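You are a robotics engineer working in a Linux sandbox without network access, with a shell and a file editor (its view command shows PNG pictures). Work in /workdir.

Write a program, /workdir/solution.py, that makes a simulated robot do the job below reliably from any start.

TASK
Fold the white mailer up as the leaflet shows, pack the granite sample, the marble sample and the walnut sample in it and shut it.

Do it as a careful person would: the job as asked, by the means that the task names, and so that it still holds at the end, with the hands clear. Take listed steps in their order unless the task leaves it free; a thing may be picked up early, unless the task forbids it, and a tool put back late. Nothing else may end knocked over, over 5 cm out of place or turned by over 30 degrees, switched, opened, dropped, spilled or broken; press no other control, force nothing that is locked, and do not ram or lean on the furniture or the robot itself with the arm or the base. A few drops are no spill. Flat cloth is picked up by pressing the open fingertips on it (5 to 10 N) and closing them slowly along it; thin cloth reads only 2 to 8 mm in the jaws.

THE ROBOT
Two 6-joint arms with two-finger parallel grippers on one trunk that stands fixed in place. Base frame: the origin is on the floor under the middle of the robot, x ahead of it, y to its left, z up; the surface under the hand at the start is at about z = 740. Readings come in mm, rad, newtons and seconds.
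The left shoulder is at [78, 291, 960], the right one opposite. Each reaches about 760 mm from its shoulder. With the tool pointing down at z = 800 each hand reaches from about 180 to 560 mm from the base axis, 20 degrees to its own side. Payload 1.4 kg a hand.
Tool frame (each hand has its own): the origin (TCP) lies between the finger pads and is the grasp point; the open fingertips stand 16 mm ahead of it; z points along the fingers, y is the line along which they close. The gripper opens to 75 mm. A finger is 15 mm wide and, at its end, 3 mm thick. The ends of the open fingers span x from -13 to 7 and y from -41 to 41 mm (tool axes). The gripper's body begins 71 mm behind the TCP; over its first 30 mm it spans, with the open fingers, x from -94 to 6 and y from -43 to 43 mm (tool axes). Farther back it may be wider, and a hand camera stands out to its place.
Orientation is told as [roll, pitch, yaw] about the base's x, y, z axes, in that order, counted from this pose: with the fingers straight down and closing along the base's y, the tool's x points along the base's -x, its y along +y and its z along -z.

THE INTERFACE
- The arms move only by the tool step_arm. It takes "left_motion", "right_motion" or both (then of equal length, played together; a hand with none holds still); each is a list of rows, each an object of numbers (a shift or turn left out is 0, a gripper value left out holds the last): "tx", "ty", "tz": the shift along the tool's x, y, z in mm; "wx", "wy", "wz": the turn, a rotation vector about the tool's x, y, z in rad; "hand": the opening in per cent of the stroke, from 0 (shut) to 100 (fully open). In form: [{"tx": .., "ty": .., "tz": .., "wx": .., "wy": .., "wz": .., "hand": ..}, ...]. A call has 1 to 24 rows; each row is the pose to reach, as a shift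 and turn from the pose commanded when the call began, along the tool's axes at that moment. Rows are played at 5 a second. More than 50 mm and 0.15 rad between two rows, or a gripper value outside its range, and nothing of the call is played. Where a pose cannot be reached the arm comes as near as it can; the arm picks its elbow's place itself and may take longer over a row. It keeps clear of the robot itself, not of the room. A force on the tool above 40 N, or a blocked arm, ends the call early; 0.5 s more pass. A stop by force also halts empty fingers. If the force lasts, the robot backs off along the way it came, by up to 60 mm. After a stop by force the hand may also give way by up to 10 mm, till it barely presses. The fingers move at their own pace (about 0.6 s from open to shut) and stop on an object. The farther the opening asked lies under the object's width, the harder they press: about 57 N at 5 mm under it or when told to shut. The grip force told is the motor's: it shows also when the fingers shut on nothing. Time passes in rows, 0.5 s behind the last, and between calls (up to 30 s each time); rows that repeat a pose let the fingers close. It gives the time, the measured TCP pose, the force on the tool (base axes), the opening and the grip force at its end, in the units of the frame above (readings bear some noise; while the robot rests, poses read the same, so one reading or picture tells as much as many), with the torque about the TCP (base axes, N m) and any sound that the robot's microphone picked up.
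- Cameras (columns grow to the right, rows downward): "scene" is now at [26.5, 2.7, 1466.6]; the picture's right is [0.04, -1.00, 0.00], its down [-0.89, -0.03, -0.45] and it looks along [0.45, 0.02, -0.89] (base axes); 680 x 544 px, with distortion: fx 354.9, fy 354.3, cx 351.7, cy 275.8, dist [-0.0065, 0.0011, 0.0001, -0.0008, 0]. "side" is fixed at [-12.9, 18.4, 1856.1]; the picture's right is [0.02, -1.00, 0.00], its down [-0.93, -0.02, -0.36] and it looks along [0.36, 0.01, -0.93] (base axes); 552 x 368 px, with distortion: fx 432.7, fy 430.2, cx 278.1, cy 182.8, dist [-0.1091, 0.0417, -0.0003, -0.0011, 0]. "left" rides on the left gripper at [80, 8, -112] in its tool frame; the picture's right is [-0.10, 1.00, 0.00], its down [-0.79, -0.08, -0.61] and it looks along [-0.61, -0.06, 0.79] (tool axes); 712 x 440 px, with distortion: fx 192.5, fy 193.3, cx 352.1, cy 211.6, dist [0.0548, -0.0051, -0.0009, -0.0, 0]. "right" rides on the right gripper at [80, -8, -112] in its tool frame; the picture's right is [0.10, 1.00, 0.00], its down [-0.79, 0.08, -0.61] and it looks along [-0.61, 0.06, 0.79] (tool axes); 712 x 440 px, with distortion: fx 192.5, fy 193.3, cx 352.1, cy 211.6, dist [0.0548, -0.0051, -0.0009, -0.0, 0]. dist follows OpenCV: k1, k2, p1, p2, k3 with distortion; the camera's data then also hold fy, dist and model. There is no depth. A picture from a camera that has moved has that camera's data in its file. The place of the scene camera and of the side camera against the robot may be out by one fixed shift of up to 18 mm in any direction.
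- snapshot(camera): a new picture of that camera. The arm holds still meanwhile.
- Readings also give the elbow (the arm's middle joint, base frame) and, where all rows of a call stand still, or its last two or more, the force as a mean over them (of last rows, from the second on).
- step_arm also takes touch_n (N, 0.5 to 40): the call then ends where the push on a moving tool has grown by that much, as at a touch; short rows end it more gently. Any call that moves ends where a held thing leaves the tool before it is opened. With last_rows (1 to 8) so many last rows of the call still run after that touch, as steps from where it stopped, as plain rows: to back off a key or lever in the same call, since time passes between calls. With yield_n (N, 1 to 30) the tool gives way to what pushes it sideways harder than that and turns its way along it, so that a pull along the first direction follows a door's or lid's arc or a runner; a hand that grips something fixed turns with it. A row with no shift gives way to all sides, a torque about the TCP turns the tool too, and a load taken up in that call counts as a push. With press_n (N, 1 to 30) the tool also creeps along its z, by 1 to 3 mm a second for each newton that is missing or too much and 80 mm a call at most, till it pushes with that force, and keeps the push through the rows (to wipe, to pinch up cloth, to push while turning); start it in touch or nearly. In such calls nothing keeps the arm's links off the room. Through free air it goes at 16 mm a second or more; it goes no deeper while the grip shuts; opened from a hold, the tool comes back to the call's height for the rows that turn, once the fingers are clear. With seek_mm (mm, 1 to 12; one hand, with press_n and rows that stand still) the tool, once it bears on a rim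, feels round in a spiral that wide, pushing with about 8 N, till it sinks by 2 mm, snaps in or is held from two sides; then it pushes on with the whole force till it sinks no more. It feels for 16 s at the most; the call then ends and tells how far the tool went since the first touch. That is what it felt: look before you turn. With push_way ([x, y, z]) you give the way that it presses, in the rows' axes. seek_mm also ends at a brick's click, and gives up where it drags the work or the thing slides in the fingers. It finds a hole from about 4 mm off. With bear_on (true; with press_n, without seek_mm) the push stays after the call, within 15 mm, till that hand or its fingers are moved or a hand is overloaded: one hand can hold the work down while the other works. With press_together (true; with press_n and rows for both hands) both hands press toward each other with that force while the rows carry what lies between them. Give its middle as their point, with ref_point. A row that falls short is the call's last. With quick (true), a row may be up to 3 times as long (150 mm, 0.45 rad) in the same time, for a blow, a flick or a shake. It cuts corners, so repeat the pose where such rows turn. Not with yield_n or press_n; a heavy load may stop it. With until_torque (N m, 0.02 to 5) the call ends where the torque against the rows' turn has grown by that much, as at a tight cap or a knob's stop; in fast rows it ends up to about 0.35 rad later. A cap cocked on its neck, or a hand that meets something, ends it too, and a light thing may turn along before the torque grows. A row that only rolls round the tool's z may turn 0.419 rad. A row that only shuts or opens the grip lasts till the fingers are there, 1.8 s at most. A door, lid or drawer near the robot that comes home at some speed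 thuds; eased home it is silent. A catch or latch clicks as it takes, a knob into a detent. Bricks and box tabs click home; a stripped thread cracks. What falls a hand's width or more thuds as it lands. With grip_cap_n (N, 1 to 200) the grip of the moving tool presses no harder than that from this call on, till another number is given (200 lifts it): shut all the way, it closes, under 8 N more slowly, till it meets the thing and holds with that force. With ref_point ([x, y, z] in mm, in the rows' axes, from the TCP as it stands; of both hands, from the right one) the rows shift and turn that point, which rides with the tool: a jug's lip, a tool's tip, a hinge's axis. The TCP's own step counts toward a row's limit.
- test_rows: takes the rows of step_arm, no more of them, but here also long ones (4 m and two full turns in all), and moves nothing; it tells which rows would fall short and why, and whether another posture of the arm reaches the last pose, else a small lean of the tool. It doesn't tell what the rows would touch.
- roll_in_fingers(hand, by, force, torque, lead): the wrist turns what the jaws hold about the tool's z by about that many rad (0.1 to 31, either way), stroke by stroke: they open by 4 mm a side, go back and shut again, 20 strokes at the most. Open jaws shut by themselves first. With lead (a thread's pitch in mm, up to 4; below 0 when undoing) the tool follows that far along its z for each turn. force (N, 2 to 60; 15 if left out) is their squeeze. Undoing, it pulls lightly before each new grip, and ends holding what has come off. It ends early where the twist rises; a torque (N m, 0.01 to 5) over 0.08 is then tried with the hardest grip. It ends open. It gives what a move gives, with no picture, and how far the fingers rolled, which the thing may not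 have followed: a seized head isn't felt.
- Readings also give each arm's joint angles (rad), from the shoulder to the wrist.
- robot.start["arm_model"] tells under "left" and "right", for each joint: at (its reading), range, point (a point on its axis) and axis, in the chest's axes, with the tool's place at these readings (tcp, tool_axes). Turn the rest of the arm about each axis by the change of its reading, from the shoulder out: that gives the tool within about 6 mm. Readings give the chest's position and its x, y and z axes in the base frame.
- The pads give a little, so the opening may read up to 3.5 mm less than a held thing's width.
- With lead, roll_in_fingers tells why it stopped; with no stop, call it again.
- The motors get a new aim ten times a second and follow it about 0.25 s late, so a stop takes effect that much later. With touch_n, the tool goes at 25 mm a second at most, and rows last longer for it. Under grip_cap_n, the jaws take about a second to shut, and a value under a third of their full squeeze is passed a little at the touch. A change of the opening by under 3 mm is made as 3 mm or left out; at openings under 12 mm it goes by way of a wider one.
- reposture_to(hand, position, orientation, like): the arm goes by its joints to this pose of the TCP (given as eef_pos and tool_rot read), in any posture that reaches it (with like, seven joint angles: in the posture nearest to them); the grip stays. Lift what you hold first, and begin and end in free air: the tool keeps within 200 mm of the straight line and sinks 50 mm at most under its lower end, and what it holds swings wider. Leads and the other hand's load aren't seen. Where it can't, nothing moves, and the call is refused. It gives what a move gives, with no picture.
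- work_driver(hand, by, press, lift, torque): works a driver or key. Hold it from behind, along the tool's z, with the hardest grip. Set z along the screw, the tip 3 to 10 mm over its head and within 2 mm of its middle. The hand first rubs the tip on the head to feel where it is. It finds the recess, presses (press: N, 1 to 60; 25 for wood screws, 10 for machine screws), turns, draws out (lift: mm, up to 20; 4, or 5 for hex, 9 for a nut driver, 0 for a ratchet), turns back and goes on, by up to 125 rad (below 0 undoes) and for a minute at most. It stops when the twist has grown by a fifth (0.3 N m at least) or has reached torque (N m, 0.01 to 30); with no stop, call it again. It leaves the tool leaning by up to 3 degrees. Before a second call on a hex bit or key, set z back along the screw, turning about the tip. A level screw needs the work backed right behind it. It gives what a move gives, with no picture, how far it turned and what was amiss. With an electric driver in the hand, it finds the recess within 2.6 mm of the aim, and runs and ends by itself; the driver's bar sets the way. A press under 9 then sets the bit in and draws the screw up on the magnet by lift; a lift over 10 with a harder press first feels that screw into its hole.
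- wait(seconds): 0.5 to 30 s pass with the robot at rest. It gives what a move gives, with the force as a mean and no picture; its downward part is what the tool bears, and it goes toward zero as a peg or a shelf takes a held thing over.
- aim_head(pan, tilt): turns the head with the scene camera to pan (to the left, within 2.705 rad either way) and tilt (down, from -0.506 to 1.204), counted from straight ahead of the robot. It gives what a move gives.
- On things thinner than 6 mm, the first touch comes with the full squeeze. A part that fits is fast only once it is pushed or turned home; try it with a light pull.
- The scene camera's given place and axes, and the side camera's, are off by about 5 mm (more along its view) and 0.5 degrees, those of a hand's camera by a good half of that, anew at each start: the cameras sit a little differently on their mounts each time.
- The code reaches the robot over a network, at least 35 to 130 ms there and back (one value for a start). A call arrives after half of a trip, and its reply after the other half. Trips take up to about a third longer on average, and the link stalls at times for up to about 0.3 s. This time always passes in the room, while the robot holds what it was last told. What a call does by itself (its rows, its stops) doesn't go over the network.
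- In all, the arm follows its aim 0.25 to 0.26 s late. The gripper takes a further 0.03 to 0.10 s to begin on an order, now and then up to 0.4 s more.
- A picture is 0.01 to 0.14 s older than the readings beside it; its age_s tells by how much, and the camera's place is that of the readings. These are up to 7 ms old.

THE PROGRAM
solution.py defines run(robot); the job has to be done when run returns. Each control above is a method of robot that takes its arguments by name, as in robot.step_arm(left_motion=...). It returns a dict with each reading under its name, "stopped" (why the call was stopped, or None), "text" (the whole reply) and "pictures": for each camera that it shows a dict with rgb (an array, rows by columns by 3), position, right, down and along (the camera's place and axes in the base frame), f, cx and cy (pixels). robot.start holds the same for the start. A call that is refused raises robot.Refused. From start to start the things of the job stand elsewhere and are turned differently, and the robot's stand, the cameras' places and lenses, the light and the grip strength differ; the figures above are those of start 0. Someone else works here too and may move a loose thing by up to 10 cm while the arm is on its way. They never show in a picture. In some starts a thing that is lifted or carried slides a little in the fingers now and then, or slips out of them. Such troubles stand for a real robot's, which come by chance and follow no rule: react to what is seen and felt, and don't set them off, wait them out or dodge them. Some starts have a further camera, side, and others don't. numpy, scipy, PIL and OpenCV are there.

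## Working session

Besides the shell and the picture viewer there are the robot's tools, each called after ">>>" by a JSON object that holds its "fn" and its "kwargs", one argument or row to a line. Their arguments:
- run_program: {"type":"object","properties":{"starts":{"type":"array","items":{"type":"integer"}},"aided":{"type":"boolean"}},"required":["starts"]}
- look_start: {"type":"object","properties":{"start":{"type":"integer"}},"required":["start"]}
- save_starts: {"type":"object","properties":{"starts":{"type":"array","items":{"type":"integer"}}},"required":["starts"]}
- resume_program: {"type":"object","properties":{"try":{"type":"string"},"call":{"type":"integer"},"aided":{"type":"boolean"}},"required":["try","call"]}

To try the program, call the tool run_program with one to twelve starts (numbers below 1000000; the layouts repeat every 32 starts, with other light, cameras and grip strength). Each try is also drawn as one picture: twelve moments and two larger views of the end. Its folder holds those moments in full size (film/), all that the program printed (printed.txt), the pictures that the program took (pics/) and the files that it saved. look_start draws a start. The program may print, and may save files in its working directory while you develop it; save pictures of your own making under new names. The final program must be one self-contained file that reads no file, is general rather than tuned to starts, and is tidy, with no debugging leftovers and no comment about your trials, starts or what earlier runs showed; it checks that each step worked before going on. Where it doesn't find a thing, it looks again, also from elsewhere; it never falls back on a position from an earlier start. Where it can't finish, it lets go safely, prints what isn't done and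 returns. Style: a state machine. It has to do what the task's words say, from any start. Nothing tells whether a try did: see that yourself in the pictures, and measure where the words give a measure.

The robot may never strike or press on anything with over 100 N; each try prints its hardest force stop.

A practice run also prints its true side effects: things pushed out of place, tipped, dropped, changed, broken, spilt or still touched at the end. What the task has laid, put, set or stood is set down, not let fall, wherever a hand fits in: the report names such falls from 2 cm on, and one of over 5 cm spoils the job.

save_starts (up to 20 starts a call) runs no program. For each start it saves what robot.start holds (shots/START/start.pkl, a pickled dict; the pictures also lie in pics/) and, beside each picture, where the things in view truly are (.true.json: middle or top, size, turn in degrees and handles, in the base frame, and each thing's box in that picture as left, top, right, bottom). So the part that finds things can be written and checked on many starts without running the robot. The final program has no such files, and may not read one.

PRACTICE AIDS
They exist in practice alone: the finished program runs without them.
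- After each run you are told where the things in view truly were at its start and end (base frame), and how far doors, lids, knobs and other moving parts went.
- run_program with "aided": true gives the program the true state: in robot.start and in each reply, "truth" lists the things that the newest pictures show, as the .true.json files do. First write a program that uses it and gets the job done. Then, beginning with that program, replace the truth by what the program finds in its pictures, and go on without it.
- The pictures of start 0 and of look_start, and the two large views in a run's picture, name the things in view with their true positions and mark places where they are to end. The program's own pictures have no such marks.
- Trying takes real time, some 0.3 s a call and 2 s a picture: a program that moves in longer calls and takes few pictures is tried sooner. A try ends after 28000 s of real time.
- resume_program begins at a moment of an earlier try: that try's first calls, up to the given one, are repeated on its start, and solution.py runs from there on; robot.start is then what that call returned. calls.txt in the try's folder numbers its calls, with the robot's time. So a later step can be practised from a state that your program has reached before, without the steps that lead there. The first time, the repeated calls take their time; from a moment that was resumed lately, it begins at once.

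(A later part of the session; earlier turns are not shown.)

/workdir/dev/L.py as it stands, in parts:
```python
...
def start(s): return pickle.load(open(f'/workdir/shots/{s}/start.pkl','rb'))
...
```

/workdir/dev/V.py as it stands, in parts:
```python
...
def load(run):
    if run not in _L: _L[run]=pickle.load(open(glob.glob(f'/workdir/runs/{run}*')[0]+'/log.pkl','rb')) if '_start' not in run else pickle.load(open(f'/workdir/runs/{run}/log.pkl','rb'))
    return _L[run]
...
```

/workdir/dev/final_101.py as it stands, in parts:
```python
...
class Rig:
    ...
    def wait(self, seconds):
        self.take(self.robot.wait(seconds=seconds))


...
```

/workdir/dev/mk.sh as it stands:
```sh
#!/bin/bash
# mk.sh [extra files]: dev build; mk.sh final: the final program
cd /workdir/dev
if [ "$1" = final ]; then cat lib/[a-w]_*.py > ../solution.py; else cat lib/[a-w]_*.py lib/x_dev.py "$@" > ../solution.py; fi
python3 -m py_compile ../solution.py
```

```bash
cd /workdir/dev; cat lib/c_box.py; sed -n 1,300p lib/f_fold.py
```

```text
# ---------------------------------------------------------------- the mailer

# The mailer's own axes: X along the front wall to the right, Y toward the lid, Z up; the origin is under the floor's
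# middle. A panel is (parent, a point of its crease, the way it extends from there, its outline), all of the flat blank.
def mirrored(points, sx=-1, sy=1):
    return [(x * sx, y * sy) for x, y in points]


def both_halves(half):
    return half + mirrored(half)[::-1]


EAR = [(105, 63.5), (108, 63.5), (160, 65), (163.7, 69), (163.7, 106.8), (138.7, 120.6), (105, 123)]
WING = [(97, 127.4), (100.1, 127.6), (114.5, 132.2), (129.2, 144.4), (142, 161.3), (152, 178.4), (152.1, 219.1),
        (97, 238.4)]
PANELS = {
    "floor": (None, (0, 0), (0, 1), both_halves([(108.3, -61.5), (108.3, 61.5)])),
    "front": ("floor", (0, -61.5), (0, -1),
              both_halves([(105, -61.5), (105, -124.7), (10, -124.8), (7, -118), (2, -115)])),
    "back": ("floor", (0, 61.5), (0, 1), both_halves([(105, 61.5), (105, 124.5)])),
    "lid": ("back", (0, 124.5), (0, 1), both_halves([(98.5, 124.5), (98.5, 244.3)])),
    "tuck": ("lid", (0, 244.3), (0, 1), both_halves([(93, 244.3), (93, 284.8), (86.7, 295.7), (75.5, 301.9)])),
}
for sx, end in ((-1, "left "), (1, "right ")):
    PANELS.update({
        end + "front ear": ("front", (105 * sx, 0), (sx, 0), mirrored(EAR, sx, -1)),
        end + "back ear": ("back", (105 * sx, 0), (sx, 0), mirrored(EAR, sx)),
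        end + "wing": ("lid", (97 * sx, 0), (sx, 0), mirrored(WING, sx)),
        end + "outer": ("floor", (108.3 * sx, 0), (sx, 0),
                        mirrored([(108.3, -62), (171.3, -63), (171.3, 63), (108.3, 62)], sx)),
        end + "top": (end + "outer", (171.3 * sx, 0), (sx, 0),
                      mirrored([(171.3, -61), (178, -59.1), (178, 59.1), (171.3, 61)], sx)),
        end + "inner": (end + "top", (178 * sx, 0), (sx, 0),
                        mirrored([(178, -59.1), (241.3, -56), (241.3, 56), (178, 59.1)], sx)),
    })


NAMES = list(PANELS)
CREASES = np.array([(*PANELS[name][1], 1.5) for name in NAMES])
CREASE_AXES = np.array([(PANELS[name][2][1], -PANELS[name][2][0], 0.0) for name in NAMES])


def rides_on(name, other):
    return name is not None and (name == other or rides_on(PANELS[name][0], other))


RIDES_ON = np.array([[rides_on(name, other) for other in NAMES] for name in NAMES])
PANEL_MAP = np.full((900, 1000), -1, np.int32)
for index, name in enumerate(NAMES):
    corners = np.round((np.array(PANELS[name][3]) + [250, 135]) * 2).astype(np.int32)
    cv2.fillPoly(PANEL_MAP, [corners], index)


def panel_at(flat):
    """The index of the panel at points of the flat blank, or -1."""
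    cells = np.clip((flat[..., :2] + [250, 135]) * 2 + 0.5, 0, [999, 899]).astype(int)
    return PANEL_MAP[cells[..., 1], cells[..., 0]]


def panel_edges(spacing=6.0):
    """Points along all panels' edges: the panel, the place, the outward way, and whether the card is cut there."""
    rows = []
    for index, name in enumerate(NAMES):
        corners = np.array([(x, y, 1.5) for x, y in PANELS[name][3]])
        for a, b in zip(corners, np.roll(corners, -1, 0)):
            count = int(np.linalg.norm(b - a) / spacing - 0.3)
            for k in range(count):
                p, out = a + (b - a) * (k + 0.5) / count, cross(unit(b - a), EZ)
                out = out if panel_at(p - 2 * out) == index else -out
                other = int(panel_at(p + 1.2 * out))
                crease = other >= 0 and (PANELS[name][0] == NAMES[other] or PANELS[NAMES[other]][0] == name)
                if not (abs(p[0]) > 240 and 19 < abs(p[1]) < 46):
                    rows.append((index, p, out, not crease))
    return [np.array(column) for column in zip(*rows)]


EDGE_PANEL, EDGE_PLACE, EDGE_OUT, EDGE_CUT = panel_edges()


class Mailer:
    """Where the mailer lies (x, y, yaw in degrees) and how far each crease is folded (degrees)."""

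    def __init__(self, x, y, yaw, folds=()):
        self.pose = vec(x, y, yaw)
        self.folds = {name: 0.0 for name in NAMES} | dict(folds)

    @property
    def origin(self):
        return vec(*self.pose[:2], TABLE)

    @property
    def axes(self):
        return turn(EZ, self.pose[2])

    def at(self, X, Y, Z):
        return self.origin + self.axes @ vec(X, Y, Z)

    def local(self, p):
        return (p - self.origin) @ self.axes

    def changed(self, folds=()):
        return Mailer(*self.pose, self.folds | dict(folds))

    def frames(self):
        """For each panel, the rotation and shift that take its points from the flat blank to the base frame."""
        turns, shifts = [self.axes], [self.origin]
        for name, crease, axis in list(zip(NAMES, CREASES, CREASE_AXES))[1:]:
            parent, fold = NAMES.index(PANELS[name][0]), turn(axis, self.folds[name])
            turns.append(turns[parent] @ fold)
            shifts.append(turns[parent] @ (crease - fold @ crease) + shifts[parent])
        return np.array(turns), np.array(shifts)

    def points(self, name, flat):
        """Base-frame places of points (X, Y, Z of the flat blank) on a panel."""
        turns, shifts = self.frames()
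        return np.asarray(flat, float) @ turns[NAMES.index(name)].T + shifts[NAMES.index(name)]

    def distance_from(self, other):
        """The farthest that a corner of the floor lies from where the other mailer has it."""
        return max(np.linalg.norm(self.at(X, Y, 0) - other.at(X, Y, 0)) for X in (-108, 108) for Y in (-61, 61))


# ---------------------------------------------------------------- a hand at the mailer

# Ways for a hand's camera to face, in the hand's axes.
OUTWARD, FORWARD = (1, 0, 0), (0, -1, 0)
HOLDING = -0.36, 0.3, -1


class Hand:
    """An arm's steps and moves in the mailer's axes, with X counted toward the arm's own side."""

    def __init__(self, job, arm):
        self.job, self.rig, self.arm, self.end = job, job.rig, arm, arm.name + " "
        self.pinned = None

    @property
    def axes(self):
        return self.job.mailer.axes * [-self.arm.side, 1, 1]

    @property
    def other(self):
        return self.job.left if self is self.job.right else self.job.right

    @property
    def place(self):
        return (self.arm.pose().p - self.job.mailer.origin) @ self.axes

    def step(self, place, pointing, camera, grip=0.0, push=(0, 0, 0), mailer=None):
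        mailer = mailer or self.job.mailer
        axes = mailer.axes * [-self.arm.side, 1, 1]
        turned = tool_axes(axes @ pointing, axes @ camera)
        return self.arm.leaned(Step(mailer.origin + axes @ place, turned, grip, axes @ push))

    def move(self, steps, speed, brace=None, **options):
        """Moves through the steps; the other hand, which holds the mailer, can brace it with a sideways force."""
        holder = self.other.arm
        braced = [] if brace is None else [(holder, holder.aim._replace(push=holder.aim.push * EZ + self.axes @ brace))]
        self.rig.move((self.arm, steps), *braced, speed=speed, **options)

    def swing(self, steps):
        self.rig.swing((self.arm, steps))

    def settle(self, tolerance=0.8):
        self.rig.settle(self.arm, tolerance=tolerance)

    def aside(self):
        """The step beside the mailer from which the hand's camera sees all of it."""
        return self.step((235, -50, 130), (-0.3, 0.15, -1), (1, -0.7, 0), mailer=self.job.station)

    def abreast(self):
        """The step from which the camera sees, between the open fingers, how far the lid is down."""
        return self.step((235, 15, 120), (-0.4, 0, -1), OUTWARD, 75, mailer=self.job.station)

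    def pin(self, place, pointing, camera, force, narrow=False, way=()):
        """Holds the mailer down with the shut fingertips; a narrow place is first sighted by this hand's camera."""
        turned = tool_axes(pointing, camera)
        touch = vec(*place) + EZ * max(abs(turned[2, 0]) * 6, abs(turned[2, 1]) * 2)
        over = vec(place[0], place[1] - 20 * (pointing[1] > 0.25), max(80, place[2] + 50))
        self.swing([*way, self.step(over, pointing, camera)])
        self.job.confirm(*[self.arm] * narrow)
        self.move(self.step(touch + 6 * EZ, pointing, camera), 18)
        self.settle(1.5)
        self.pinned = self.step(touch - 2 * EZ, pointing, camera)
        self.move([self.pinned, self.pinned._replace(push=-force * EZ)], 4)
        self.job.confirm(self.other.arm)

    def press(self, force):
        self.move(self.pinned._replace(push=-force * EZ), 4)

    def hover(self):
        """Lifts the holding fingertips just clear and makes room; they still keep the mailer from rising."""
        before, self.pinned = self.pinned, self.pinned._replace(p=self.pinned.p + self.axes @ (6, 0, 0))
        self.move([before, lifted(before, 6), lifted(self.pinned, 6)], 4)

    def unpin(self, shift):
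        free = self.arm.aim._replace(push=np.zeros(3))
        away = self.arm.leaned(free._replace(p=free.p + self.axes @ shift))
        self.pinned = None
        self.move([free, lifted(free, 8), away], 15)

    def hold(self, place, force, pointing=HOLDING):
        """Holds the mailer down inside its walls, clear of the upright lid."""
        round_lid = [self.step((170, -85, 115), HOLDING, (1, -0.3, 0)), self.step((30, -55, 95), pointing, OUTWARD)]
        self.pin(place, pointing, OUTWARD, force, way=round_lid)

    def leave(self):
        self.unpin((10, -30, 85))
        self.move(self.step((170, -85, 115), HOLDING, (1, -0.3, 0)), 25)
        self.swing(self.aside())


class Flap:
    """A flap that swings up from the bench, with the pad of one open finger at its free edge."""

    def __init__(self, hand, crease, outward, camera, pointing=None):
        self.hand, self.crease, self.outward, self.camera = hand, vec(*crease, 0), vec(*outward, 0), camera
        self.pointing = -0.19 * self.outward - EZ if pointing is None else pointing
        closing = tool_axes(self.pointing, camera)[:, 1]
        self.offset = -14 * closing * np.sign(closing @ self.outward)

    def step(self, radius, angle, rise=0.0, inward=0.0, lift=0.0, behind=0.0):
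        """The pad at a radius and angle from the crease, pushing toward the crease and round it."""
        along, normal = self.outward * cosd(angle) + EZ * sind(angle), EZ * cosd(angle) - self.outward * sind(angle)
        place = self.crease + along * radius - normal * behind + EZ * rise + self.offset
        return self.hand.step(place, self.pointing, self.camera, 28, normal * lift - along * inward)

    def pad(self):
        return self.hand.place - self.offset - self.crease

    def angle(self):
        return math.degrees(math.atan2(self.pad()[2], self.pad() @ self.outward))

    def engage(self, radius, force, rise=0.0):
        """Slides the pad along the bench against the edge and pushes on it. Gives the height of the bench."""
        hand, outside, first = self.hand, radius + 6, 7 if force > 10 else force
        hand.swing(self.step(outside, 0, 60))
        hand.move(self.step(outside, 0, 8 + rise), 15)
        hand.settle()
        hand.move([self.step(outside, 0, rise), self.step(outside, 0, rise, lift=-7)], 3)
        height = self.pad()[2]
        lead = [self.step(outside, 0, height, first / 2, -4 - 0.6 * first)]
        for push in sorted({first, force}):
            hand.move(lead + [self.step(radius - 4, 0, height, push, -4 - 0.9 * push)], 3,
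                      brace=self.outward * 0.6 * push)
            hand.move([self.step(radius - 4, 0, height, push, -push * share) for share in (0.9, 0.6, 0.3, 0)], 3)
            lead = []
        return height

    def loosen(self, radius):
        """Bends the flap up a little; its edge then rests high enough for the fingertip to get under it."""
        height = self.engage(radius, 9)
        self.hand.move([self.step(radius - 4, angle, height, 9, angle / 4.5) for angle in (0, 3.5, 7)], 2.5)
        self.hand.move([self.step(radius - 2, 5, height, 5, 1), self.step(radius + 3, 5, height),
                        self.step(radius + 10, 5, height)], 4, brace=np.zeros(3))

    def scoop(self, radius, force, lift, top, curl=0.0):
        """Raises the edge by the pad's friction, far enough for it to stay off the bench. False if it slipped."""
        height = self.engage(radius, force)
        self.hand.move([self.step(radius - 4 - curl * (angle / top) ** 2.5, angle, height, force,
                                  lift * min(1, angle / 18)) for angle in np.linspace(0, top, 7)], 3)
        self.hand.rig.wait(4)
        held = self.pad() @ self.outward > (radius - curl) * cosd(top) - 20
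        down = [self.step(radius - 2, 0.6 * top, 0, 0.6 * force, lift / 2), self.step(radius + 3, top / 2),
                self.step(radius + 15, top / 2)]
        self.hand.move((down if held else []) + [self.step(radius + 15, top / 2, 50)], 10, brace=np.zeros(3))
        return held


# ---------------------------------------------------------------- folding the tray

# Folded card springs back by some 40 per cent, so each crease is first bent well past its place.

EAR_WANTED = 90


def flatten(hand, step, angle, goal):
    """Presses a wall on, harder each time, till it lies at the goal angle, and keeps it there."""
    aim, force = goal - 3, 7
    for _ in range(6):
        hand.move(step(aim, force), 6)
        missing = goal - angle()
        if missing < 1.2:
            break
        aim, force = min(aim + 0.55 * missing, goal + 10), min(force + 0.6 * missing, 20)
    hand.rig.wait(7)


def fold_front_wall(job, again):
    worker, holder = job.right, job.left
    holder.pin((10, 18, 3), (-0.7, -0.1, -1), (0.7, -1, 0), 22)
    if job.fold("front") < 4:
        flap = Flap(worker, (35, -61.5), (0, -1), OUTWARD, (0.01 - 0.02 * again, 0.19 + 0.02 * again, -1))
        flap.loosen(63.2)
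        if not flap.scoop(63.2, 12 + min(again, 3), 4, 24):
            raise Trouble("the front wall slipped off the finger")
        job.expect({"front": 7})
        job.confirm(worker.arm)
    flap, start = Flap(worker, (80, -61.5), (0, -1), OUTWARD, (-0.3, 0.25, -1)), job.fold("front")
    if start < 18:
        height = flap.engage(62, 7, 2)
        worker.move([flap.step(59, angle, height, 7, min(5, angle / 3)) for angle in (0, 5, 10, 15, 22, 30)], 4)
    else:
        worker.swing(flap.step(76, start - 10, 40))
        worker.move([flap.step(76, start - 10, 2), flap.step(55, start - 6, 2)], 8)
    worker.move([flap.step(radius, angle, 2, inward, lift, behind) for radius, angle, inward, lift, behind
                 in ((58, 45, 5, 5, 0), (56, 60, 2, 4.5, 0), (53, 75, 0, 4, 2), (50, 90, 0, 4, 2))
                 if angle > min(start, 89)], 6)

    def over(angle, force):
        return flap.step(50, angle, 2, 0, force, 2)

    worker.move([over(angle, 4) for angle in (105, 120, 135, 145)], 6, brace=-EY)
    flatten(worker, over, flap.angle, 155 + 3 * min(again, 2))
    worker.move([over(angle, 0) for angle in (145, 120, 100, 84)] + [flap.step(70, 84), flap.step(100, 84)], 12)
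    job.expect({"front": 92, "left front ear": -30, "right front ear": -30})
    worker.swing(worker.aside())
    holder.unpin((20, 0, 90))
    holder.swing(holder.aside())


def wing_grip(hand, reach, fold, grip, back=0.0, lift=0.0):
    """The fingers astride the right wing, which stands at that fold while the back wall stands at its own."""
    raised, crease, outward = turn(EX, back), vec(0, 61.5, 1.5), vec(cosd(fold), 0, sind(fold))
    twist = 0.36 * back
    place = raised @ (vec(97, 198, 1.5) + outward * reach - crease) + crease
    return hand.step(place, raised @ (-outward * cosd(twist) + EY * (0.05 - sind(twist))),
                     raised @ (outward * sind(twist) - EY * cosd(twist)), grip, raised @ EZ * lift)


def raise_wing(job):
    """Bends the right wing up from the bench and brings the open fingers round it."""
    worker = job.right

    def spatula(X, Z, push=(0, 0, 0)):
        place = vec(X, 198, Z) + 20 * vec(-sind(26), 0, cosd(26))
        return worker.step(place, (-cosd(26), 0.05, -sind(26)), FORWARD, 40, push)

    if job.fold("right wing") > 25:
        worker.swing(wing_grip(worker, 105, 36, 34))
        worker.move(wing_grip(worker, 44, 36, 34), 10)
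        return
    for force in (8, 10):
        if job.fold("right wing") < 7:
            Flap(worker, (97, 195), (1, 0), FORWARD).scoop(55, force, 3, 42)
            job.look([doubt("right wing", 0, 35)], [worker.arm])
    if job.fold("right wing") < 5:
        raise Trouble("the wing slipped off the finger")
    worker.swing(spatula(175, 50))
    worker.move(spatula(165, 9), 12)
    worker.settle()
    worker.move([spatula(162, 3, (0, 0, -1.5)), spatula(140, 3, (-1, 0, -1.5))], 5)
    worker.move([spatula(97 + 43 * cosd(angle), 3 + 43 * sind(angle), 2.5 * vec(-sind(angle), 0, cosd(angle)))
                 for angle in (10, 25, 40, 55, 62)], 6)
    job.rig.wait(5)
    worker.move(wing_grip(worker, 44, 50, 34), 8)
    job.expect({"right wing": 33})


def lift_lid(job, again):
    """Starts the back wall's fold, with the lid's right wing for a handle."""
    worker, holder = job.right, job.left
    holder.pin((45, 185, 3), (-0.3, 0.3, -1), (1, -0.7, 0), 20)
    raise_wing(job)
    worker.move([wing_grip(worker, 44, 32, 24), wing_grip(worker, 24, 32, 16)], 7)
    holder.unpin((0, -45, 70))
    holder.pin((10, -12, 3), (-0.5, 0.05, -1), OUTWARD, 20)
    worker.move([wing_grip(worker, 24, 32, 0)] * 3, 25, grip_cap_n=6 + 3 * min(again, 2))
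    worker.move([wing_grip(worker, 24, 32 - back / 6, 0, back, min(3, back / 5)) for back in (7, 15, 30)], 6)
    worker.move([wing_grip(worker, 24, 32 - back / 6, 0, back, 2) for back in (45, 60, 75, 88)], 9)
    job.rig.wait(4)
    worker.move([wing_grip(worker, 24, 17, 0, back) for back in (75, 60, 50)] + [wing_grip(worker, 24, 17, 30, 50)] * 2
                + [wing_grip(worker, 85, 17, 30, 50)], 14, grip_cap_n=200)
    job.expect({"back": 47, "right wing": 28})
    holder.unpin((60, 0, 90))
    job.rig.swing((holder.arm, holder.aside()), (worker.arm, worker.aside()))


def fold_back_wall(job, again):
    """Pushes the lid over from behind, then slides down to the back wall and presses that."""
    worker, holder, level, steep = job.right, job.left, (-1, 0.15, -0.62), (-0.6, 0, -1)

    def behind(X, radius, angle, force=0.0, gap=8, pointing=level):
        along, normal = vec(0, cosd(angle), sind(angle)), vec(0, -sind(angle), cosd(angle))
        return worker.step(vec(X, 61.5, 1.5) + along * radius - normal * gap, pointing, FORWARD, 0, normal * force)

    def angle_now():
        _, Y, Z = worker.place - (0, 61.5, 1.5)
        return math.degrees(math.atan2(Z, Y) + math.asin(6 / math.hypot(Y, Z)))

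    holder.pin((166, -25, 3), (-0.7, 0, -1), FORWARD, 24)
    start = max(min(job.fold("back") - 21, 60), 10)
    worker.swing(behind(190, 160, start))
    worker.move(behind(80, 160, start), 25)
    worker.move([behind(80, 162, angle, 1.6 * np.clip((angle - 40) / 50, 0, 1))
                 for angle in (27, 42, 60, 75, 90, 105, 120) if angle > start], 10)
    worker.move([behind(78, 130, 130, 1.8, 8, (-0.8, 0.05, -0.8)), behind(75, 85, 132, 2.8, 7, steep),
                 behind(72, 50, 135, 4, 7, steep), behind(72, 50, 145, 4, 6, steep)], 8)
    flatten(worker, lambda angle, force: behind(72, 50, angle, force, 6, steep), angle_now, 155 + 3 * min(again, 2))
    worker.move([behind(72, 50, 145, 0, 7, steep), behind(72, 50, 132, 0, 7, steep), behind(75, 85, 130, 0, 8, steep),
                 behind(78, 130, 128, 0, 8, (-0.8, 0.05, -0.8))]
                + [behind(80, 162, angle) for angle in (120, 100, 85, 75)] + [behind(200, 150, 75)], 14)
    job.expect({"back": 91, "left back ear": -25, "right back ear": -25})
    worker.swing(worker.aside())
    holder.unpin((40, 0, 100))
    holder.swing(holder.aside())


def ear_pose(yaw, roll=0.0):
    return vec(-cosd(yaw), sind(yaw), -1.1), vec(-sind(yaw + roll), -cosd(yaw + roll), 0)


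def start_front_ear(hand):
    """Swings a front ear part way, straddled and pushed low down, so that its wall stays where it is."""
    def straddle(angle, grip, gap=0.0, force=0.0, Z=14):
        along, normal = vec(cosd(angle), sind(angle), 0), vec(-sind(angle), cosd(angle), 0)
        roll = min(angle, angle / 2)
        turned = tool_axes(-0.35 * along + (0.16 + (angle - roll) / 150) * normal - EZ, (cosd(roll), sind(roll), 0))
        closing = turned[:, 1] * np.sign(turned[:, 1] @ normal)
        place = vec(105, -61.5, Z) + along * 46 - normal * (1.5 + gap + 6 * sind(angle - roll)) + closing * grip / 2
```

```bash
cd /workdir/dev; sed -n 300,620p lib/f_fold.py
```

```text
        place = vec(105, -61.5, Z) + along * 46 - normal * (1.5 + gap + 6 * sind(angle - roll)) + closing * grip / 2
        return hand.step(place, turned[:, 2], turned[:, 0], grip, normal * force)

    hand.swing(straddle(-22, 64, 31, Z=85))
    hand.move(straddle(-22, 64, 31), 15)
    hand.move([straddle(-18, 40, 10), straddle(-8, 30, 0, 1.5)]
              + [straddle(angle, 30, 0, 2.5) for angle in (10, 25, 40, 55)], 8)
    hand.rig.wait(3)
    hand.move([straddle(40, 30, 6), straddle(28, 36, 16), straddle(28, 36, 16, Z=80)], 14)


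def fold_ear(hand, wall, peak):
    way = -1 if wall == "front" else 1

    def behind(angle, gap=0.0, force=0.0, reach=44, rise=0):
        up, inward = vec(0, way * cosd(88), sind(88)), vec(0, -way * sind(88), cosd(88))
        along, normal = EX * cosd(angle) + inward * sind(angle), inward * cosd(angle) - EX * sind(angle)
        yaws, roll = ([-15, 5, 28], 0) if wall == "front" else ([-5, 8, 38], 25)
        pose = ear_pose(np.interp(angle, [0, 60, 150], yaws), np.interp(angle, [90, 150], [0, roll]))
        gap += 1.5 + np.abs(normal @ tool_axes(*pose)) @ [6, 2, 0]
        place = vec(105, way * 61.5, 1.5 + rise) + up * 15 + along * reach - normal * gap
        return hand.step(place, *pose, 0, normal * force)

    if wall == "front":
        if hand.job.fold(hand.end + "front ear") < 20:
            start_front_ear(hand)
        hand.swing(behind(0, 18, reach=80, rise=50))
        hand.move([behind(0, 18, reach=72), behind(0, 16, reach=46)], 15)
        hand.move([behind(angle, 0, 2) for angle in (15, 30, 45, 60)], 8)
    else:
        Y = 82 - 57 * sind(min(hand.job.fold(hand.end + "back ear"), -20))  # no farther back: the leaflet may be near
        hand.swing(hand.step((170, Y, 85), *ear_pose(0)))
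        hand.move(hand.step((136, Y, 16), *ear_pose(0)), 15)
        hand.move([hand.step((146, 84, 16), *ear_pose(-10))]
                  + [behind(angle, 0, 2.5 * min(1, (angle + 20) / 30)) for angle in (0, 15, 30, 45, 60)], 8)
    hand.move([behind(angle, 0, 2) for angle in (75, 90, 105, 120, 132, 143, peak)], 8)
    hand.rig.wait(6)
    hand.move([behind(angle) for angle in (140, 125, 105, 88)] + [behind(75, 10), behind(70, 45, rise=40)], 14)
    hand.job.expect({f"{hand.end}{wall} ear": 90, wall: 82})


def fold_ears(worker, again):
    job, holder = worker.job, worker.other
    holder.hold((30, -12, 3), 22)
    for wall in ("front", "back"):
        if job.fold(f"{worker.end}{wall} ear") < EAR_WANTED:
            fold_ear(worker, wall, 155 + 4 * min(again, 2))
    worker.swing(worker.aside())
    holder.leave()


def square_walls(job, again):
    """Pushes the front and back walls nearly upright; past upright, they would be in the side wall's way."""
    worker, holder, extra = job.right, job.left, 2 * np.clip(again - job.tries["left side"], 0, 2)
    holder.hold((30, -12, 3), 22)
    pose = (-0.7, 0.2, -1), (1, -0.7, 0)
    worker.swing(worker.step((95, -105, 100), *pose))
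    worker.move(worker.step((85, -92, 55), *pose), 10)
    worker.settle()
    worker.move(worker.step((85, -71.5 + extra, 55), *pose), 5)
    job.rig.wait(2)
    worker.move([worker.step(place, *pose) for place in ((85, -100, 55), (190, -100, 110))], 15)
    pose = (-1, 0.15, -0.62), FORWARD
    worker.swing(worker.step((220, 40, 150), *pose))
    worker.move([worker.step((X, 150, 150), *pose) for X in (200, 80)], 25)
    worker.move(worker.step((80, 75 - 2 * extra, 150), *pose), 12)
    job.rig.wait(2)
    worker.move([worker.step((X, 120, 150), *pose) for X in (80, 200)], 15)
    job.expect({"front": 88, "back": 89})
    worker.swing(worker.aside())
    holder.leave()


def side_folds(end, *angles):
    return dict(zip((end + "outer", end + "top", end + "inner"), angles))


def locked_folds(end):
    return side_folds(end, 90, 90, 90) | {end + "front ear": 90, end + "back ear": 90}


def side_done(job, end):
    """Both tabs were heard to click home; or the wall has been pressed home three times and is seen to stay."""
    standing = all(job.fold(name) > 70 for name in locked_folds(end))
    return job.clicks[end + "side"] > 1 or job.tries[end + "side"] > 2 and standing


def side_curled(job, end):
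    """The side wall has been rolled over, and has sprung back."""
    return job.fold(end + "top") + job.fold(end + "inner") > 60 and not side_done(job, end)


def side_step(hand, X, Z, pitch, grip=0.0, push=(0, 0, 0)):
    """The upper fingertip at a place by the side wall, with the fingers pointing in and down by the pitch."""
    place = vec(X, -12, Z) - vec(-sind(pitch), 0, cosd(pitch)) * grip / 2
    return hand.step(place, (-cosd(pitch), 0.5 * sind(pitch) ** 2, -sind(pitch)), FORWARD, grip, push)


def rolling(hand, angle, pitch, grip, force):
    """The upper fingertip on the side wall's inner half, which has come over by that angle."""
    top = min(angle - 10, 88)
    return side_step(hand, 108.3 - 6.7 * sind(top) - 47 * sind(angle) + 3 * cosd(angle),
                     64.5 + 6.7 * cosd(top) + 47 * cosd(angle) + 3 * sind(angle), pitch, grip,
                     -force * vec(cosd(angle), 0, sind(angle)))


def raise_flat_side(worker):
    """Lifts a side wall's strip by its far end and sweeps it up and over the ears."""
    job = worker.job

    def raising(angle, pitch=35, grip=0):
        return side_step(worker, 108.3 + 108 * cosd(angle) + 2 * sind(angle), 1.5 + 108 * sind(angle) - 2 * cosd(angle),
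                         pitch, grip, 1.5 * vec(-sind(angle), 0, cosd(angle)))

    for force in (5, 6.5):
        if job.fold(worker.end + "top") < 9:
            Flap(worker, (108.3, -10), (1, 0), FORWARD).scoop(133, force, 1.2, 38, 15)
            job.look([doubt(worker.end + "top", 0, 45)], [worker.arm])
    if job.fold(worker.end + "top") < 7:
        raise Trouble("the side wall slipped off the finger")
    worker.swing(side_step(worker, 265, 60, 35))
    worker.move([side_step(worker, X, 6, 35) for X in (255, 226)], 10)
    worker.move([raising(10), raising(20), raising(35), raising(50, 38, 20), raising(65, 48, 50), raising(80, 60, 75),
                 raising(95, 72, 75), raising(108, 84, 75)], 9)
    worker.move([rolling(worker, 55, 88, 75, 3)] + [rolling(worker, angle, 90, 75, 3) for angle in (70, 85, 100)]
                + [rolling(worker, 115, 90, 72, 2.5)], 6)


def raise_curled_side(worker):
    """Stands up a side wall that has sprung back with the lower finger, then brings the upper one down on it."""
    def under(angle, radius=54, force=4.0, pitch=None, grip=75, rise=0):
        pitch = pitch or np.interp(angle, [25, 50], [26, 35])
        X, Z = 108.3 + radius * cosd(angle) + 3 * sind(angle), max(radius * sind(angle) - 3 * cosd(angle), 3) + rise
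        return side_step(worker, X - grip * sind(pitch), Z + grip * cosd(pitch), pitch, grip,
                         force * vec(-sind(angle), 0, cosd(angle)))

    start = np.clip(worker.job.fold(worker.end + "outer") - 12, 0, 60)
    worker.swing(under(0, 105, 0, rise=60))
    worker.move([under(0, 100, 0, rise=4), under(start, 75, 0)], 12)
    worker.settle()
    worker.move([under(start, 56, 0)] + [under(angle) for angle in range(15, 91, 15) if angle > start], 5)
    worker.move([under(90, pitch=55, grip=69), under(90, 52, 3, 70, 62), rolling(worker, 100, 80, 58, 0),
                 rolling(worker, 115, 90, 56, 2)], 5)


def lock_side(worker):
    """Pinches the double wall, draws its inner half down till the tabs click into the floor, and presses them home."""
    def upright(X, Z, grip, outward=0.0, down=0.0):
        return worker.step((X, -12, Z), (0, 0.5, -1), FORWARD, grip, (outward, 0, -down))

    worker.move([upright(109.8 - grip / 2, Z, grip) for Z, grip in ((22, 34), (12, 36), (10, 36))], 4)
    worker.settle()
    worker.move([upright(109.8 - grip / 2, Z, grip) for Z, grip in ((10.5, 28), (11, 20), (12, 14))], 4)
    for force in (4, 6, 3, 5):
        worker.move([upright(105.3, 13, 5)] * 4, 4, grip_cap_n=30)
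        if worker.rig.clicks > 1:
            break
        worker.other.press(10)
        worker.move([upright(105.3, 13, 5, force)] * 2 + [upright(107, 13, 13, force), upright(108, 12, 16, force),
                                                          upright(108, 8, 16, force, force)], 2, grip_cap_n=6)
        worker.move([upright(105.3, 8, 16), upright(105.3, 13, 16)], 3)
    worker.move([upright(105.3, Z, grip) for Z, grip in ((12, 14), (12, 24), (30, 36), (90, 36))]
                + [upright(105, Z, 0) for Z in (90, 77)], 10, grip_cap_n=200)
    worker.settle()
    worker.move([upright(104.5, Z, 0, 0, force) for Z, force in ((68, 3), (67, 22), (67, 22), (68, 0), (100, 0))], 4)


def roll_side(worker, again):
    """Stands a side wall up, rolls its inner half over the ears and locks it."""
    job, holder, end = worker.job, worker.other, worker.end
    job.finished.discard("square walls")
    holder.hold((50, -15, 3), 22, (-0.52, 0.15, -1))  # the lean keeps the two wrists apart
    if side_curled(job, end):
        raise_curled_side(worker)
    else:
        raise_flat_side(worker)
    worker.move([rolling(worker, 125, 90, 56, 2), rolling(worker, 140, 90, 42, 1), rolling(worker, 155, 90, 31, 0)], 5)
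    holder.hover()
    lock_side(worker)
    job.expect(locked_folds(end) | {"front": 90, "back": 90})
    worker.swing(worker.aside())
    holder.leave()


def flatten_wing(job, again):
    """Bends the right wing back, out of the right side wall's way."""
    worker, holder = job.right, job.left

    def before(angle, force=0.0, gap=0, reach=38, Z=104):
        along, normal = vec(cosd(angle), -sind(angle), 0), vec(sind(angle), cosd(angle), 0)
        yaw = np.interp(angle, [-45, 40], [35, 60])
        return worker.step(vec(97, 61.5, Z) + along * reach - normal * (4 + gap), (-cosd(yaw), sind(yaw), -0.75),
                           (cosd(yaw), -sind(yaw), 0), 0, normal * force)

    holder.hold((12, -15, 3), 25)
    worker.swing(before(45, 0, 25, 80, 130))
    worker.move(before(45, 0, 12), 15)
    worker.move([before(30, 1), before(10, 3), before(-10, 4), before(-30, 4), before(-50 - 8 * min(again, 1), 4)], 7)
    job.rig.wait(5)
    worker.move([before(-25), before(0), before(15, 0, 15), before(15, 0, 25, 90, 120)], 14)
    job.expect({"right wing": -3})
    worker.swing(worker.aside())
    holder.leave()


# ---------------------------------------------------------------- folding the lid

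def middle_of_load(hand):
    """A place on the packed sample that lies nearest to the middle of the box."""
    places = [place * [-hand.arm.side, 1, 1] for place in hand.job.packed.values()]
    return min(places, key=lambda place: abs(place[0] - 10)) + (4, -20, 18)


def fold_tuck_flap(job, again):
    """Pinches the tuck flap from the side and rolls it over; the lid gives way backward meanwhile."""
    worker, holder, rest = job.right, job.left, job.fold("tuck")

    def astride(fold, lid, grip=0, away=0):
        along = vec(0, -sind(lid + fold), cosd(lid + fold))
        place = vec(68, 61.5 - 120 * sind(lid), 64.5 + 120 * cosd(lid)) + along * 22 + vec(1, -0.15, -0.1) * away
        return worker.step(place, -EX * cosd(28) - along * sind(28), -along, grip)

    holder.hold(middle_of_load(holder), 25)
    rest, lid = max(rest, 0), np.clip(job.fold("back") + job.fold("lid") - 90, -10, 5)
    worker.swing(astride(rest, lid, 50, 100))
    worker.move(astride(rest, lid, 50), 15)
    worker.move([astride(rest, lid)] * 3, 25, grip_cap_n=200)
    worker.move([astride(fold, -0.27 * fold) for fold in (15, 30, 45, 60, 75, 90, 100, 112 + 5 * min(again, 1))
                 if fold > rest], 8)
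    job.rig.wait(5)
    worker.move([astride(90, -20), astride(68, -8)], 12)
    worker.move([astride(64, -4), astride(64, -4, 30), astride(64, -4, 30), astride(64, -4, 30, 100)], 14)
    job.expect({"tuck": 62, "lid": -5})
    worker.swing(worker.aside())
    holder.leave()


def fold_wing(worker, again):
    job, holder = worker.job, worker.other

    def behind(angle, force=0.0, gap=0, reach=36):
        along, normal = vec(cosd(angle), -sind(angle), 0), vec(-sind(angle), -cosd(angle), 0)
        yaw = np.interp(angle, [0, 90, 168], [0, 15, 48])
        pointing, camera = vec(-cosd(yaw), sind(yaw), -math.tan(math.pi / 6)), vec(-sind(yaw), -cosd(yaw), 0)
        place = vec(97, 61.5, 104) + along * reach - normal * (1.5 + gap + 6 * abs(camera @ normal))
        return worker.step(place, pointing, camera, 0, normal * force)

    holder.hold(middle_of_load(holder), 25)
    worker.swing(behind(0, 0, 34, 110))
    worker.move([behind(0, 0, 26), behind(0, 0, 10)], 15)
    worker.move([behind(0, 2), behind(15, 4.5), behind(30, 5), behind(45, 4)], 6)
    worker.move([behind(angle, 3.5) for angle in (60, 75, 90, 105, 120, 135, 150, 160, 172 + 5 * min(again, 2))], 8)
    job.rig.wait(7)
    worker.move([behind(angle) for angle in (150, 130, 110, 95)] + [behind(90, 0, 60)], 14)
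    job.expect({worker.end + "wing": 94, "lid": -9})
    worker.swing(worker.aside())
    holder.leave()


def shut_lid(job, again):
    """Tips the lid forward, takes lid and tuck flap between the fingers and steers the flap behind the front wall."""
    worker, holder = job.right, job.left

    def behind(lid, force=0.0, gap=0, X=40):
        along, normal = vec(0, -sind(lid), cosd(lid)), vec(0, cosd(lid), sind(lid))
        place = vec(X, 61.5, 64.5) + along * 104 + normal * (8 + gap)
        return worker.step(place, (-1, 0.15, -0.62), FORWARD, 0, -normal * force)

    def astride(lid, tuck, reach=28, away=0, slack=0, effort=1):
        lean, flap = np.interp(lid, [35, 70], [12, 38]), lid + tuck
        crease, along = vec(-10, 61.5 - 120 * sind(lid), 64.5 + 120 * cosd(lid)), vec(0, -sind(flap), cosd(flap))
        flap_normal, lid_normal, closing = (vec(0, cosd(angle), sind(angle)) for angle in (flap, lid, lean))
        pointing = unit(vec(-0.4, sind(lean), -cosd(lean)))
        grip = (reach * sind(tuck) + 1.5 - 1.5 * cosd(tuck)) / cosd(lid - lean)
        place = crease + along * reach + 1.5 * flap_normal + closing * grip / 2 - pointing * away
        push = -effort * (flap_normal * np.clip((tuck - 66) / 7, 0, 6) + 2 * lid_normal)
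        return worker.step(place, pointing, OUTWARD, grip + slack, push)

    def on_top(lid, force):
        place = vec(-10, 61.5 - 100 * sind(lid), 67 + 100 * cosd(lid)) - 30 * vec(0, cosd(30), sind(30))
        return worker.step(place, (-0.4, sind(30), -cosd(30)), OUTWARD, 60, -force * EZ)

    holder.pin((105, -15, 66), (-0.65, 0.1, -1), FORWARD, 22, narrow=True)
    if job.fold("lid") < 25:
        start = min(job.fold("back") + job.fold("lid") - 94, -12)
        worker.swing(behind(start, 0, 15, 200))
        worker.move(behind(start, 0, 15), 25)
        worker.move([behind(0, 1), behind(15, 3), behind(30, 3), behind(45, 2.5), behind(65, 2.5)], 10)
        job.rig.wait(4)
        worker.move([behind(50), behind(30), behind(25, 0, 20)], 14)
        job.expect({"lid": 36})
        worker.move(astride(36, 70, 28, 50, 24, 0), 25)
    else:
        worker.swing([worker.step((150, -60, 200), (-0.4, 0.2, -1), OUTWARD), astride(36, 70, 28, 50, 24, 0)])
    job.confirm(worker.arm)
    lid, tuck = np.clip(job.fold("lid"), 36, 56), np.clip(job.fold("tuck"), 70, 85)
    worker.move([astride(lid, tuck, 28, away, 24, 0) for away in (40, 0)]
                + [astride(max(lid, angle), bend, 28, 0, slack) for angle, bend, slack
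                   in ((38, 85, 14), (42, 100, 6), (48, 110, 0), (54, 114, 0), (60, 114, 0), (66, 112, 0))]
                + [astride(73, 106, 24)], 6)
    worker.move([on_top(76, 2), on_top(80, 3)], 5)
    holder.unpin((25, 0, 40))
    worker.move([on_top(83, 4), on_top(90, 8), on_top(90, 16), on_top(90, 16)], 5)
    job.rig.wait(5)
    worker.move([on_top(90, 0), on_top(40, 0), astride(36, 70, 28, 50, 24, 0)], 8)
    job.expect({"lid": 90, "tuck": 88, "left wing": 91, "right wing": 91})
    job.stand_back()


def press_lid(job, again):
    """Presses a lid home that stands ajar with its tuck flap in."""
    hand = job.hands[1 - again % 2]
    hand.pin((0, -40, 66), (-0.3, 0.2, -1), OUTWARD, 16)
    job.rig.wait(3)
    hand.unpin((0, 0, 60))
    hand.swing(hand.aside())
```

```bash
cd /workdir/runs/101_start217; ls pics | grep png | awk -F_ '$1>430 && $1<500' | sort -n | tr '\n' ' '; echo; sed -n '425,475p' calls.txt | tr '\n' ';'; ls film
```

```text
438_scene.png 439_right.png 466_scene.png 467_left.png 468_right.png 470_left.png 472_left.png 493_scene.png 494_left.png 495_right.png 497_left.png 499_left.png 
425 834.2 s step_arm;426 835.8 s step_arm;427 838.2 s step_arm;428 839.1 s reposture_to;429 839.9 s reposture_to;430 840.0 s snapshot;431 840.1 s snapshot;432 840.3 s snapshot;433 843.2 s step_arm;434 843.4 s snapshot;435 844.5 s step_arm;436 844.6 s snapshot;437 846.5 s step_arm;438 847.3 s step_arm;439 848.2 s step_arm;440 849.4 s step_arm;441 850.2 s step_arm;442 851.1 s step_arm;443 852.1 s step_arm;444 853.4 s step_arm;445 854.2 s step_arm;446 855.5 s step_arm;447 856.9 s step_arm;448 857.7 s step_arm;449 858.5 s reposture_to;450 859.9 s step_arm;451 860.7 s step_arm;452 861.9 s step_arm;453 862.7 s step_arm;454 863.6 s step_arm;455 864.4 s reposture_to;456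 866.8 s step_arm;457 866.9 s snapshot;458 867.1 s snapshot;459 867.2 s snapshot;460 870.0 s step_arm;461 870.1 s snapshot;462 871.1 s step_arm;463 871.2 s snapshot;464 873.0 s step_arm;465 873.9 s step_arm;466 875.1 s step_arm;467 876.9 s step_arm;468 878.3 s step_arm;469 880.6 s step_arm;470 883.8 s step_arm;471 883.9 s snapshot;472 885.8 s step_arm;473 886.6 s step_arm;474 887.5 s step_arm;475 888.3 s step_arm;00_0s.png
01_103s.png
02_329s.png
03_491s.png
04_629s.png
05_759s.png
06_894s.png
07_978s.png
08_1023s.png
09_1072s.png
10_1122s.png
11_1179s.png
```

```bash
cd /workdir/runs/101_start217/pics; python3 - <<'E'
import cv2,numpy as np,json
ims=[]
for n in ('470_left','472_left','497_left','499_left'):
    im=cv2.imread(n+'.png'); j=json.load(open(n+'.json')); print(n,np.round(j['position']),np.round(j['along'],2))
    cv2.putText(im,n,(3,14),0,.5,(0,0,255)); ims.append(im)
cv2.imwrite('/workdir/view/a.png',np.vstack([np.hstack(ims[:2]),np.hstack(ims[2:])]))
E
```

```text
470_left [242. 345. 878.] [ 0.9   0.07 -0.43]
472_left [239. 364. 879.] [ 0.9  -0.05 -0.44]
497_left [239. 365. 880.] [ 0.9  -0.06 -0.44]
499_left [242. 365. 880.] [ 0.9  -0.05 -0.44]
```

View /workdir/view/a.png

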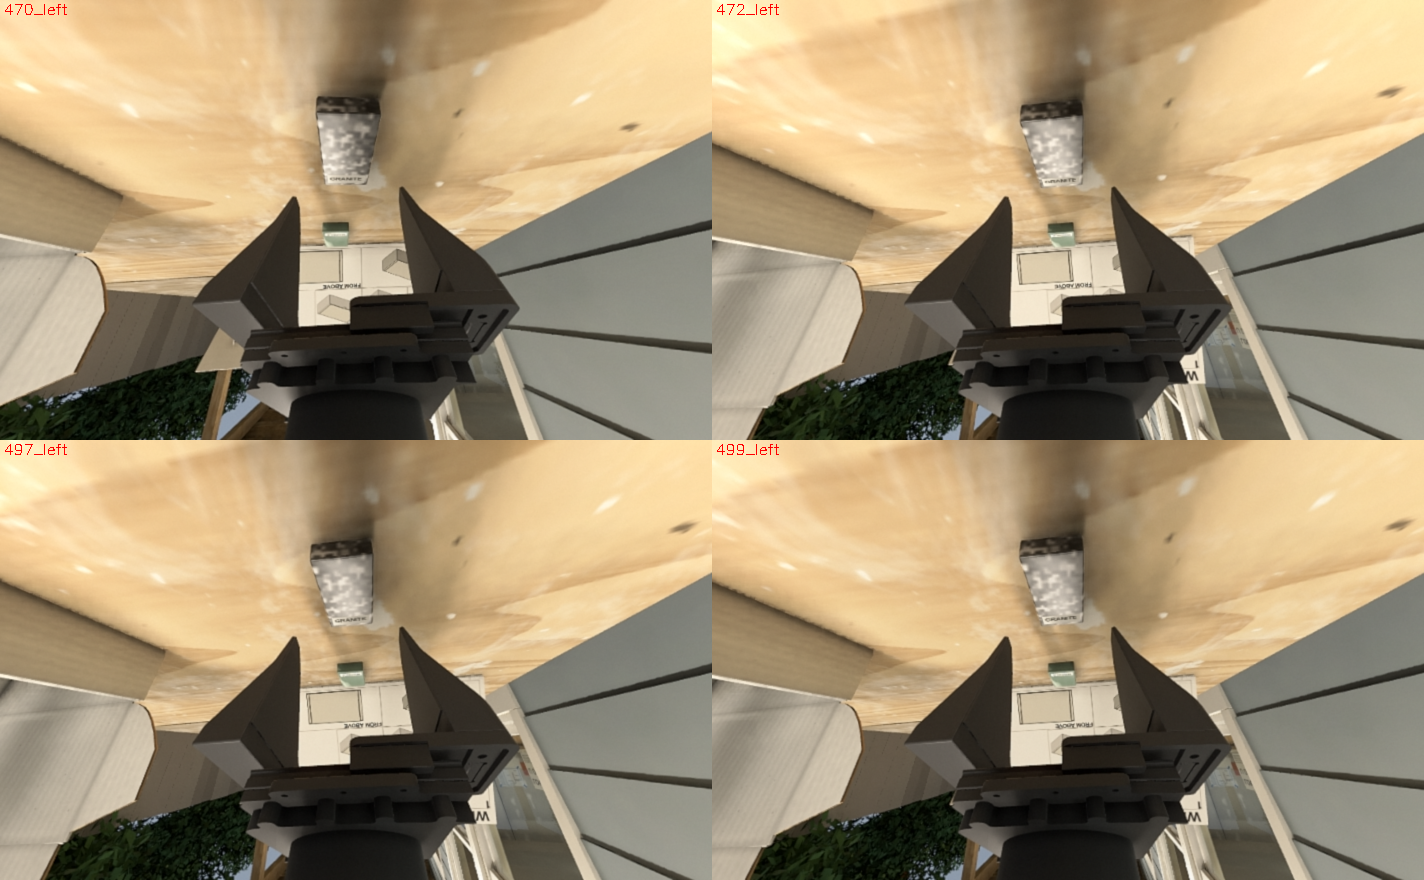

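```bash
cd /workdir; cat > solution.py <<'E'
def run(robot):
    print({k: v for k, v in robot.start.items() if k.startswith("left_")})
    robot.snapshot(camera="left")
    robot.snapshot(camera="scene")
    print(robot.wait(seconds=1)["text"])
E
```

```text
(no output)
```

>>> {"fn": "resume_program", "kwargs": {
  "try": "101_start217",
  "call": 441
}}

```text
start 217: the program ran to its end; ended at 852 s after 3 calls; force stops 0; side effects: none; picture: runs/102_start217/film.png
truly, at the start (base frame, mm): white mailer middle [369.0, 41.0, 741.0], turned -105.0 degrees; granite sample middle [371.0, 354.0, 749.0], turned 86.0 degrees; white mailer inside top [373.0, 40.0, 743.0], turned -105.0 degrees; marble sample middle [577.0, 325.0, 749.0], turned -94.0 degrees; walnut sample middle [488.0, -237.0, 749.0], turned 144.0 degrees; white mailer right front ear middle [247.0, -63.0, 741.0], turned to -0.0 degrees (shut 90.0, open 0.0); white mailer right outer wall middle [333.0, -94.0, 741.0], turned to 0.0 degrees (shut 90.0, open 0.0); white mailer right wall top middle [324.0, -128.0, 741.0], turned to 0.0 degrees (shut 90.0, open 0.0); white mailer front wall middle [280.0, 65.0, 741.0], turned to 0.0 degrees (shut 90.0, open 0.0); white mailer left front ear middle [315.0, 193.0, 741.0], turned to -0.0 degrees (shut 90.0, open 0.0); white mailer right inner wall middle [315.0, -161.0, 741.0], turned to 0.0 degrees (shut 90.0, open 0.0); white mailer left wall top middle [415.0, 210.0, 741.0], turned to 0.0 degrees (shut 90.0, open 0.0); white mailer left inner wall middle [423.0, 243.0, 741.0], turned to 0.0 degrees (shut 90.0, open 0.0); white mailer left outer wall middle [406.0, 177.0, 741.0], turned to 0.0 degrees (shut 90.0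, open 0.0); white mailer right back ear middle [424.0, -110.0, 741.0], turned to 0.0 degrees (shut 90.0, open 0.0); white mailer back wall middle [459.0, 17.0, 741.0], turned to -0.0 degrees (shut 90.0, open 0.0)
truly, at the end (base frame, mm): white mailer middle [378.0, -11.0, 741.0], turned -89.0 degrees; granite sample middle [371.0, 354.0, 749.0], turned 86.0 degrees; white mailer inside top [382.0, -10.0, 743.0], turned -89.0 degrees; marble sample middle [577.0, 325.0, 749.0], turned -94.0 degrees; walnut sample middle [481.0, -369.0, 749.0], turned 132.0 degrees; white mailer right wall top middle [380.0, -116.0, 805.0], turned to 88.2 degrees (shut 90.0, open 0.0); white mailer right lid wing middle [446.0, -130.0, 865.0], turned to -6.4 degrees (shut 90.0, open 0.0); white mailer right front ear middle [345.0, -116.0, 772.0], turned to 89.5 degrees (shut 90.0, open 0.0); white mailer right outer wall middle [380.0, -119.0, 773.0], turned to 89.6 degrees (shut 90.0, open 0.0); white mailer right inner wall middle [380.0, -112.0, 774.0], turned to 91.1 degrees (shut 90.0, open 0.0); white mailer right back ear middle [414.0, -115.0, 772.0], turned to 89.5 degrees (shut 90.0, open 0.0); white mailer left outer wall middle [376.0, 98.0, 773.0], turned to 89.6 degrees (shut 90.0, open 0.0); white mailer left front ear middle [342.0, 94.0, 772.0], turned to 89.5 degrees (shut 90.0, open 0.0); white mailer front wall middle [316.0, -12.0, 773.0], turned to 89.3 degrees (shut 90.0, open 0.0); white mailer lid middle [442.0, -10.0, 864.0], turned to -0.8 degrees (shut 90.0, open 0.0); white mailer left wall top middle [376.0, 95.0, 805.0], turned to 90.0 degrees (shut 90.0, open 0.0)
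truly, parts that move: white mailer right front ear turns from 90 (shut) to 0 (open) degrees: -0 at the start, -72.7 to 158.4 on the way, 89.5 at the end; white mailer right outer wall turns from 90 (shut) to 0 (open) degrees: 0 at the start, 0 to 90.4 on the way, 89.6 at the end; white mailer right wall top turns from 90 (shut) to 0 (open) degrees: 0 at the start, 0 to 99 on the way, 88.2 at the end; white mailer front wall turns from 90 (shut) to 0 (open) degrees: 0 at the start, 0 to 159.3 on the way, 89.3 at the end; white mailer left front ear turns from 90 (shut) to 0 (open) degrees: -0 at the start, -72.7 to 157.3 on the way, 89.5 at the end; white mailer right inner wall turns from 90 (shut) to 0 (open) degrees: 0 at the start, 0 to 108.8 on the way, 91.1 at the end; white mailer left wall top turns from 90 (shut) to 0 (open) degrees: 0 at the start, 0 to 99.2 on the way, 90 at the end; white mailer left inner wall turns from 90 (shut) to 0 (open) degrees: 0 at the start, 0 to 108.1 on the way, 89.3 at the end
{'left_eef_pos': [359.4, 358.5, 764.4], 'left_tool_rot': [0.038, -0.462, -0.021], 'left_contact_force': [-0.3, 0.2, 1.1], 'left_ft_torque': [-0.02, 0.05, 0.01], 'left_finger_gap': 67.0, 'left_finger_force': 0.0, 'left_joint angles': [-0.197, 0.311, 0.0, 2.501, -0.131, 1.511, -0.195], 'left_elbow': [159.0, 319.9, 1211.2]}
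clock: 852.1
left_eef_pos: [359.3, 358.5, 764.3]
left_tool_rot: [0.038, -0.462, -0.021]
left_contact_force: [0.3, -0.7, 2.2]
left_mean force: [0.17, 0.01, 1.32]
left_ft_torque: [-0.03, 0.0, -0.02]
left_finger_gap: 67.0
left_finger_force: 0.0
left_joint angles: [-0.197, 0.311, 0.0, 2.501, -0.131, 1.511, -0.195]
left_elbow: [159.0, 319.9, 1211.2]
right_eef_pos: [337.0, -249.3, 882.1]
right_tool_rot: [0.073, -0.284, 0.995]
right_contact_force: [-0.3, 0.5, 0.3]
right_mean force: [0.11, 0.13, -0.14]
right_ft_torque: [0.0, 0.01, 0.0]
right_finger_gap: 0.0
right_finger_force: 42.7
right_joint angles: [0.141, 0.094, 0.0, 2.107, 0.808, 1.309, -0.846]
right_elbow: [104.0, -294.1, 1222.9]
chest position: [0.1, -0.1, 960.0]
chest axes: [[1.0, 0.0, 0.0], [0.0, 1.0, 0.0], [0.0, 0.0, 1.0]]
head pan, tilt: [0.002, 1.1]
```

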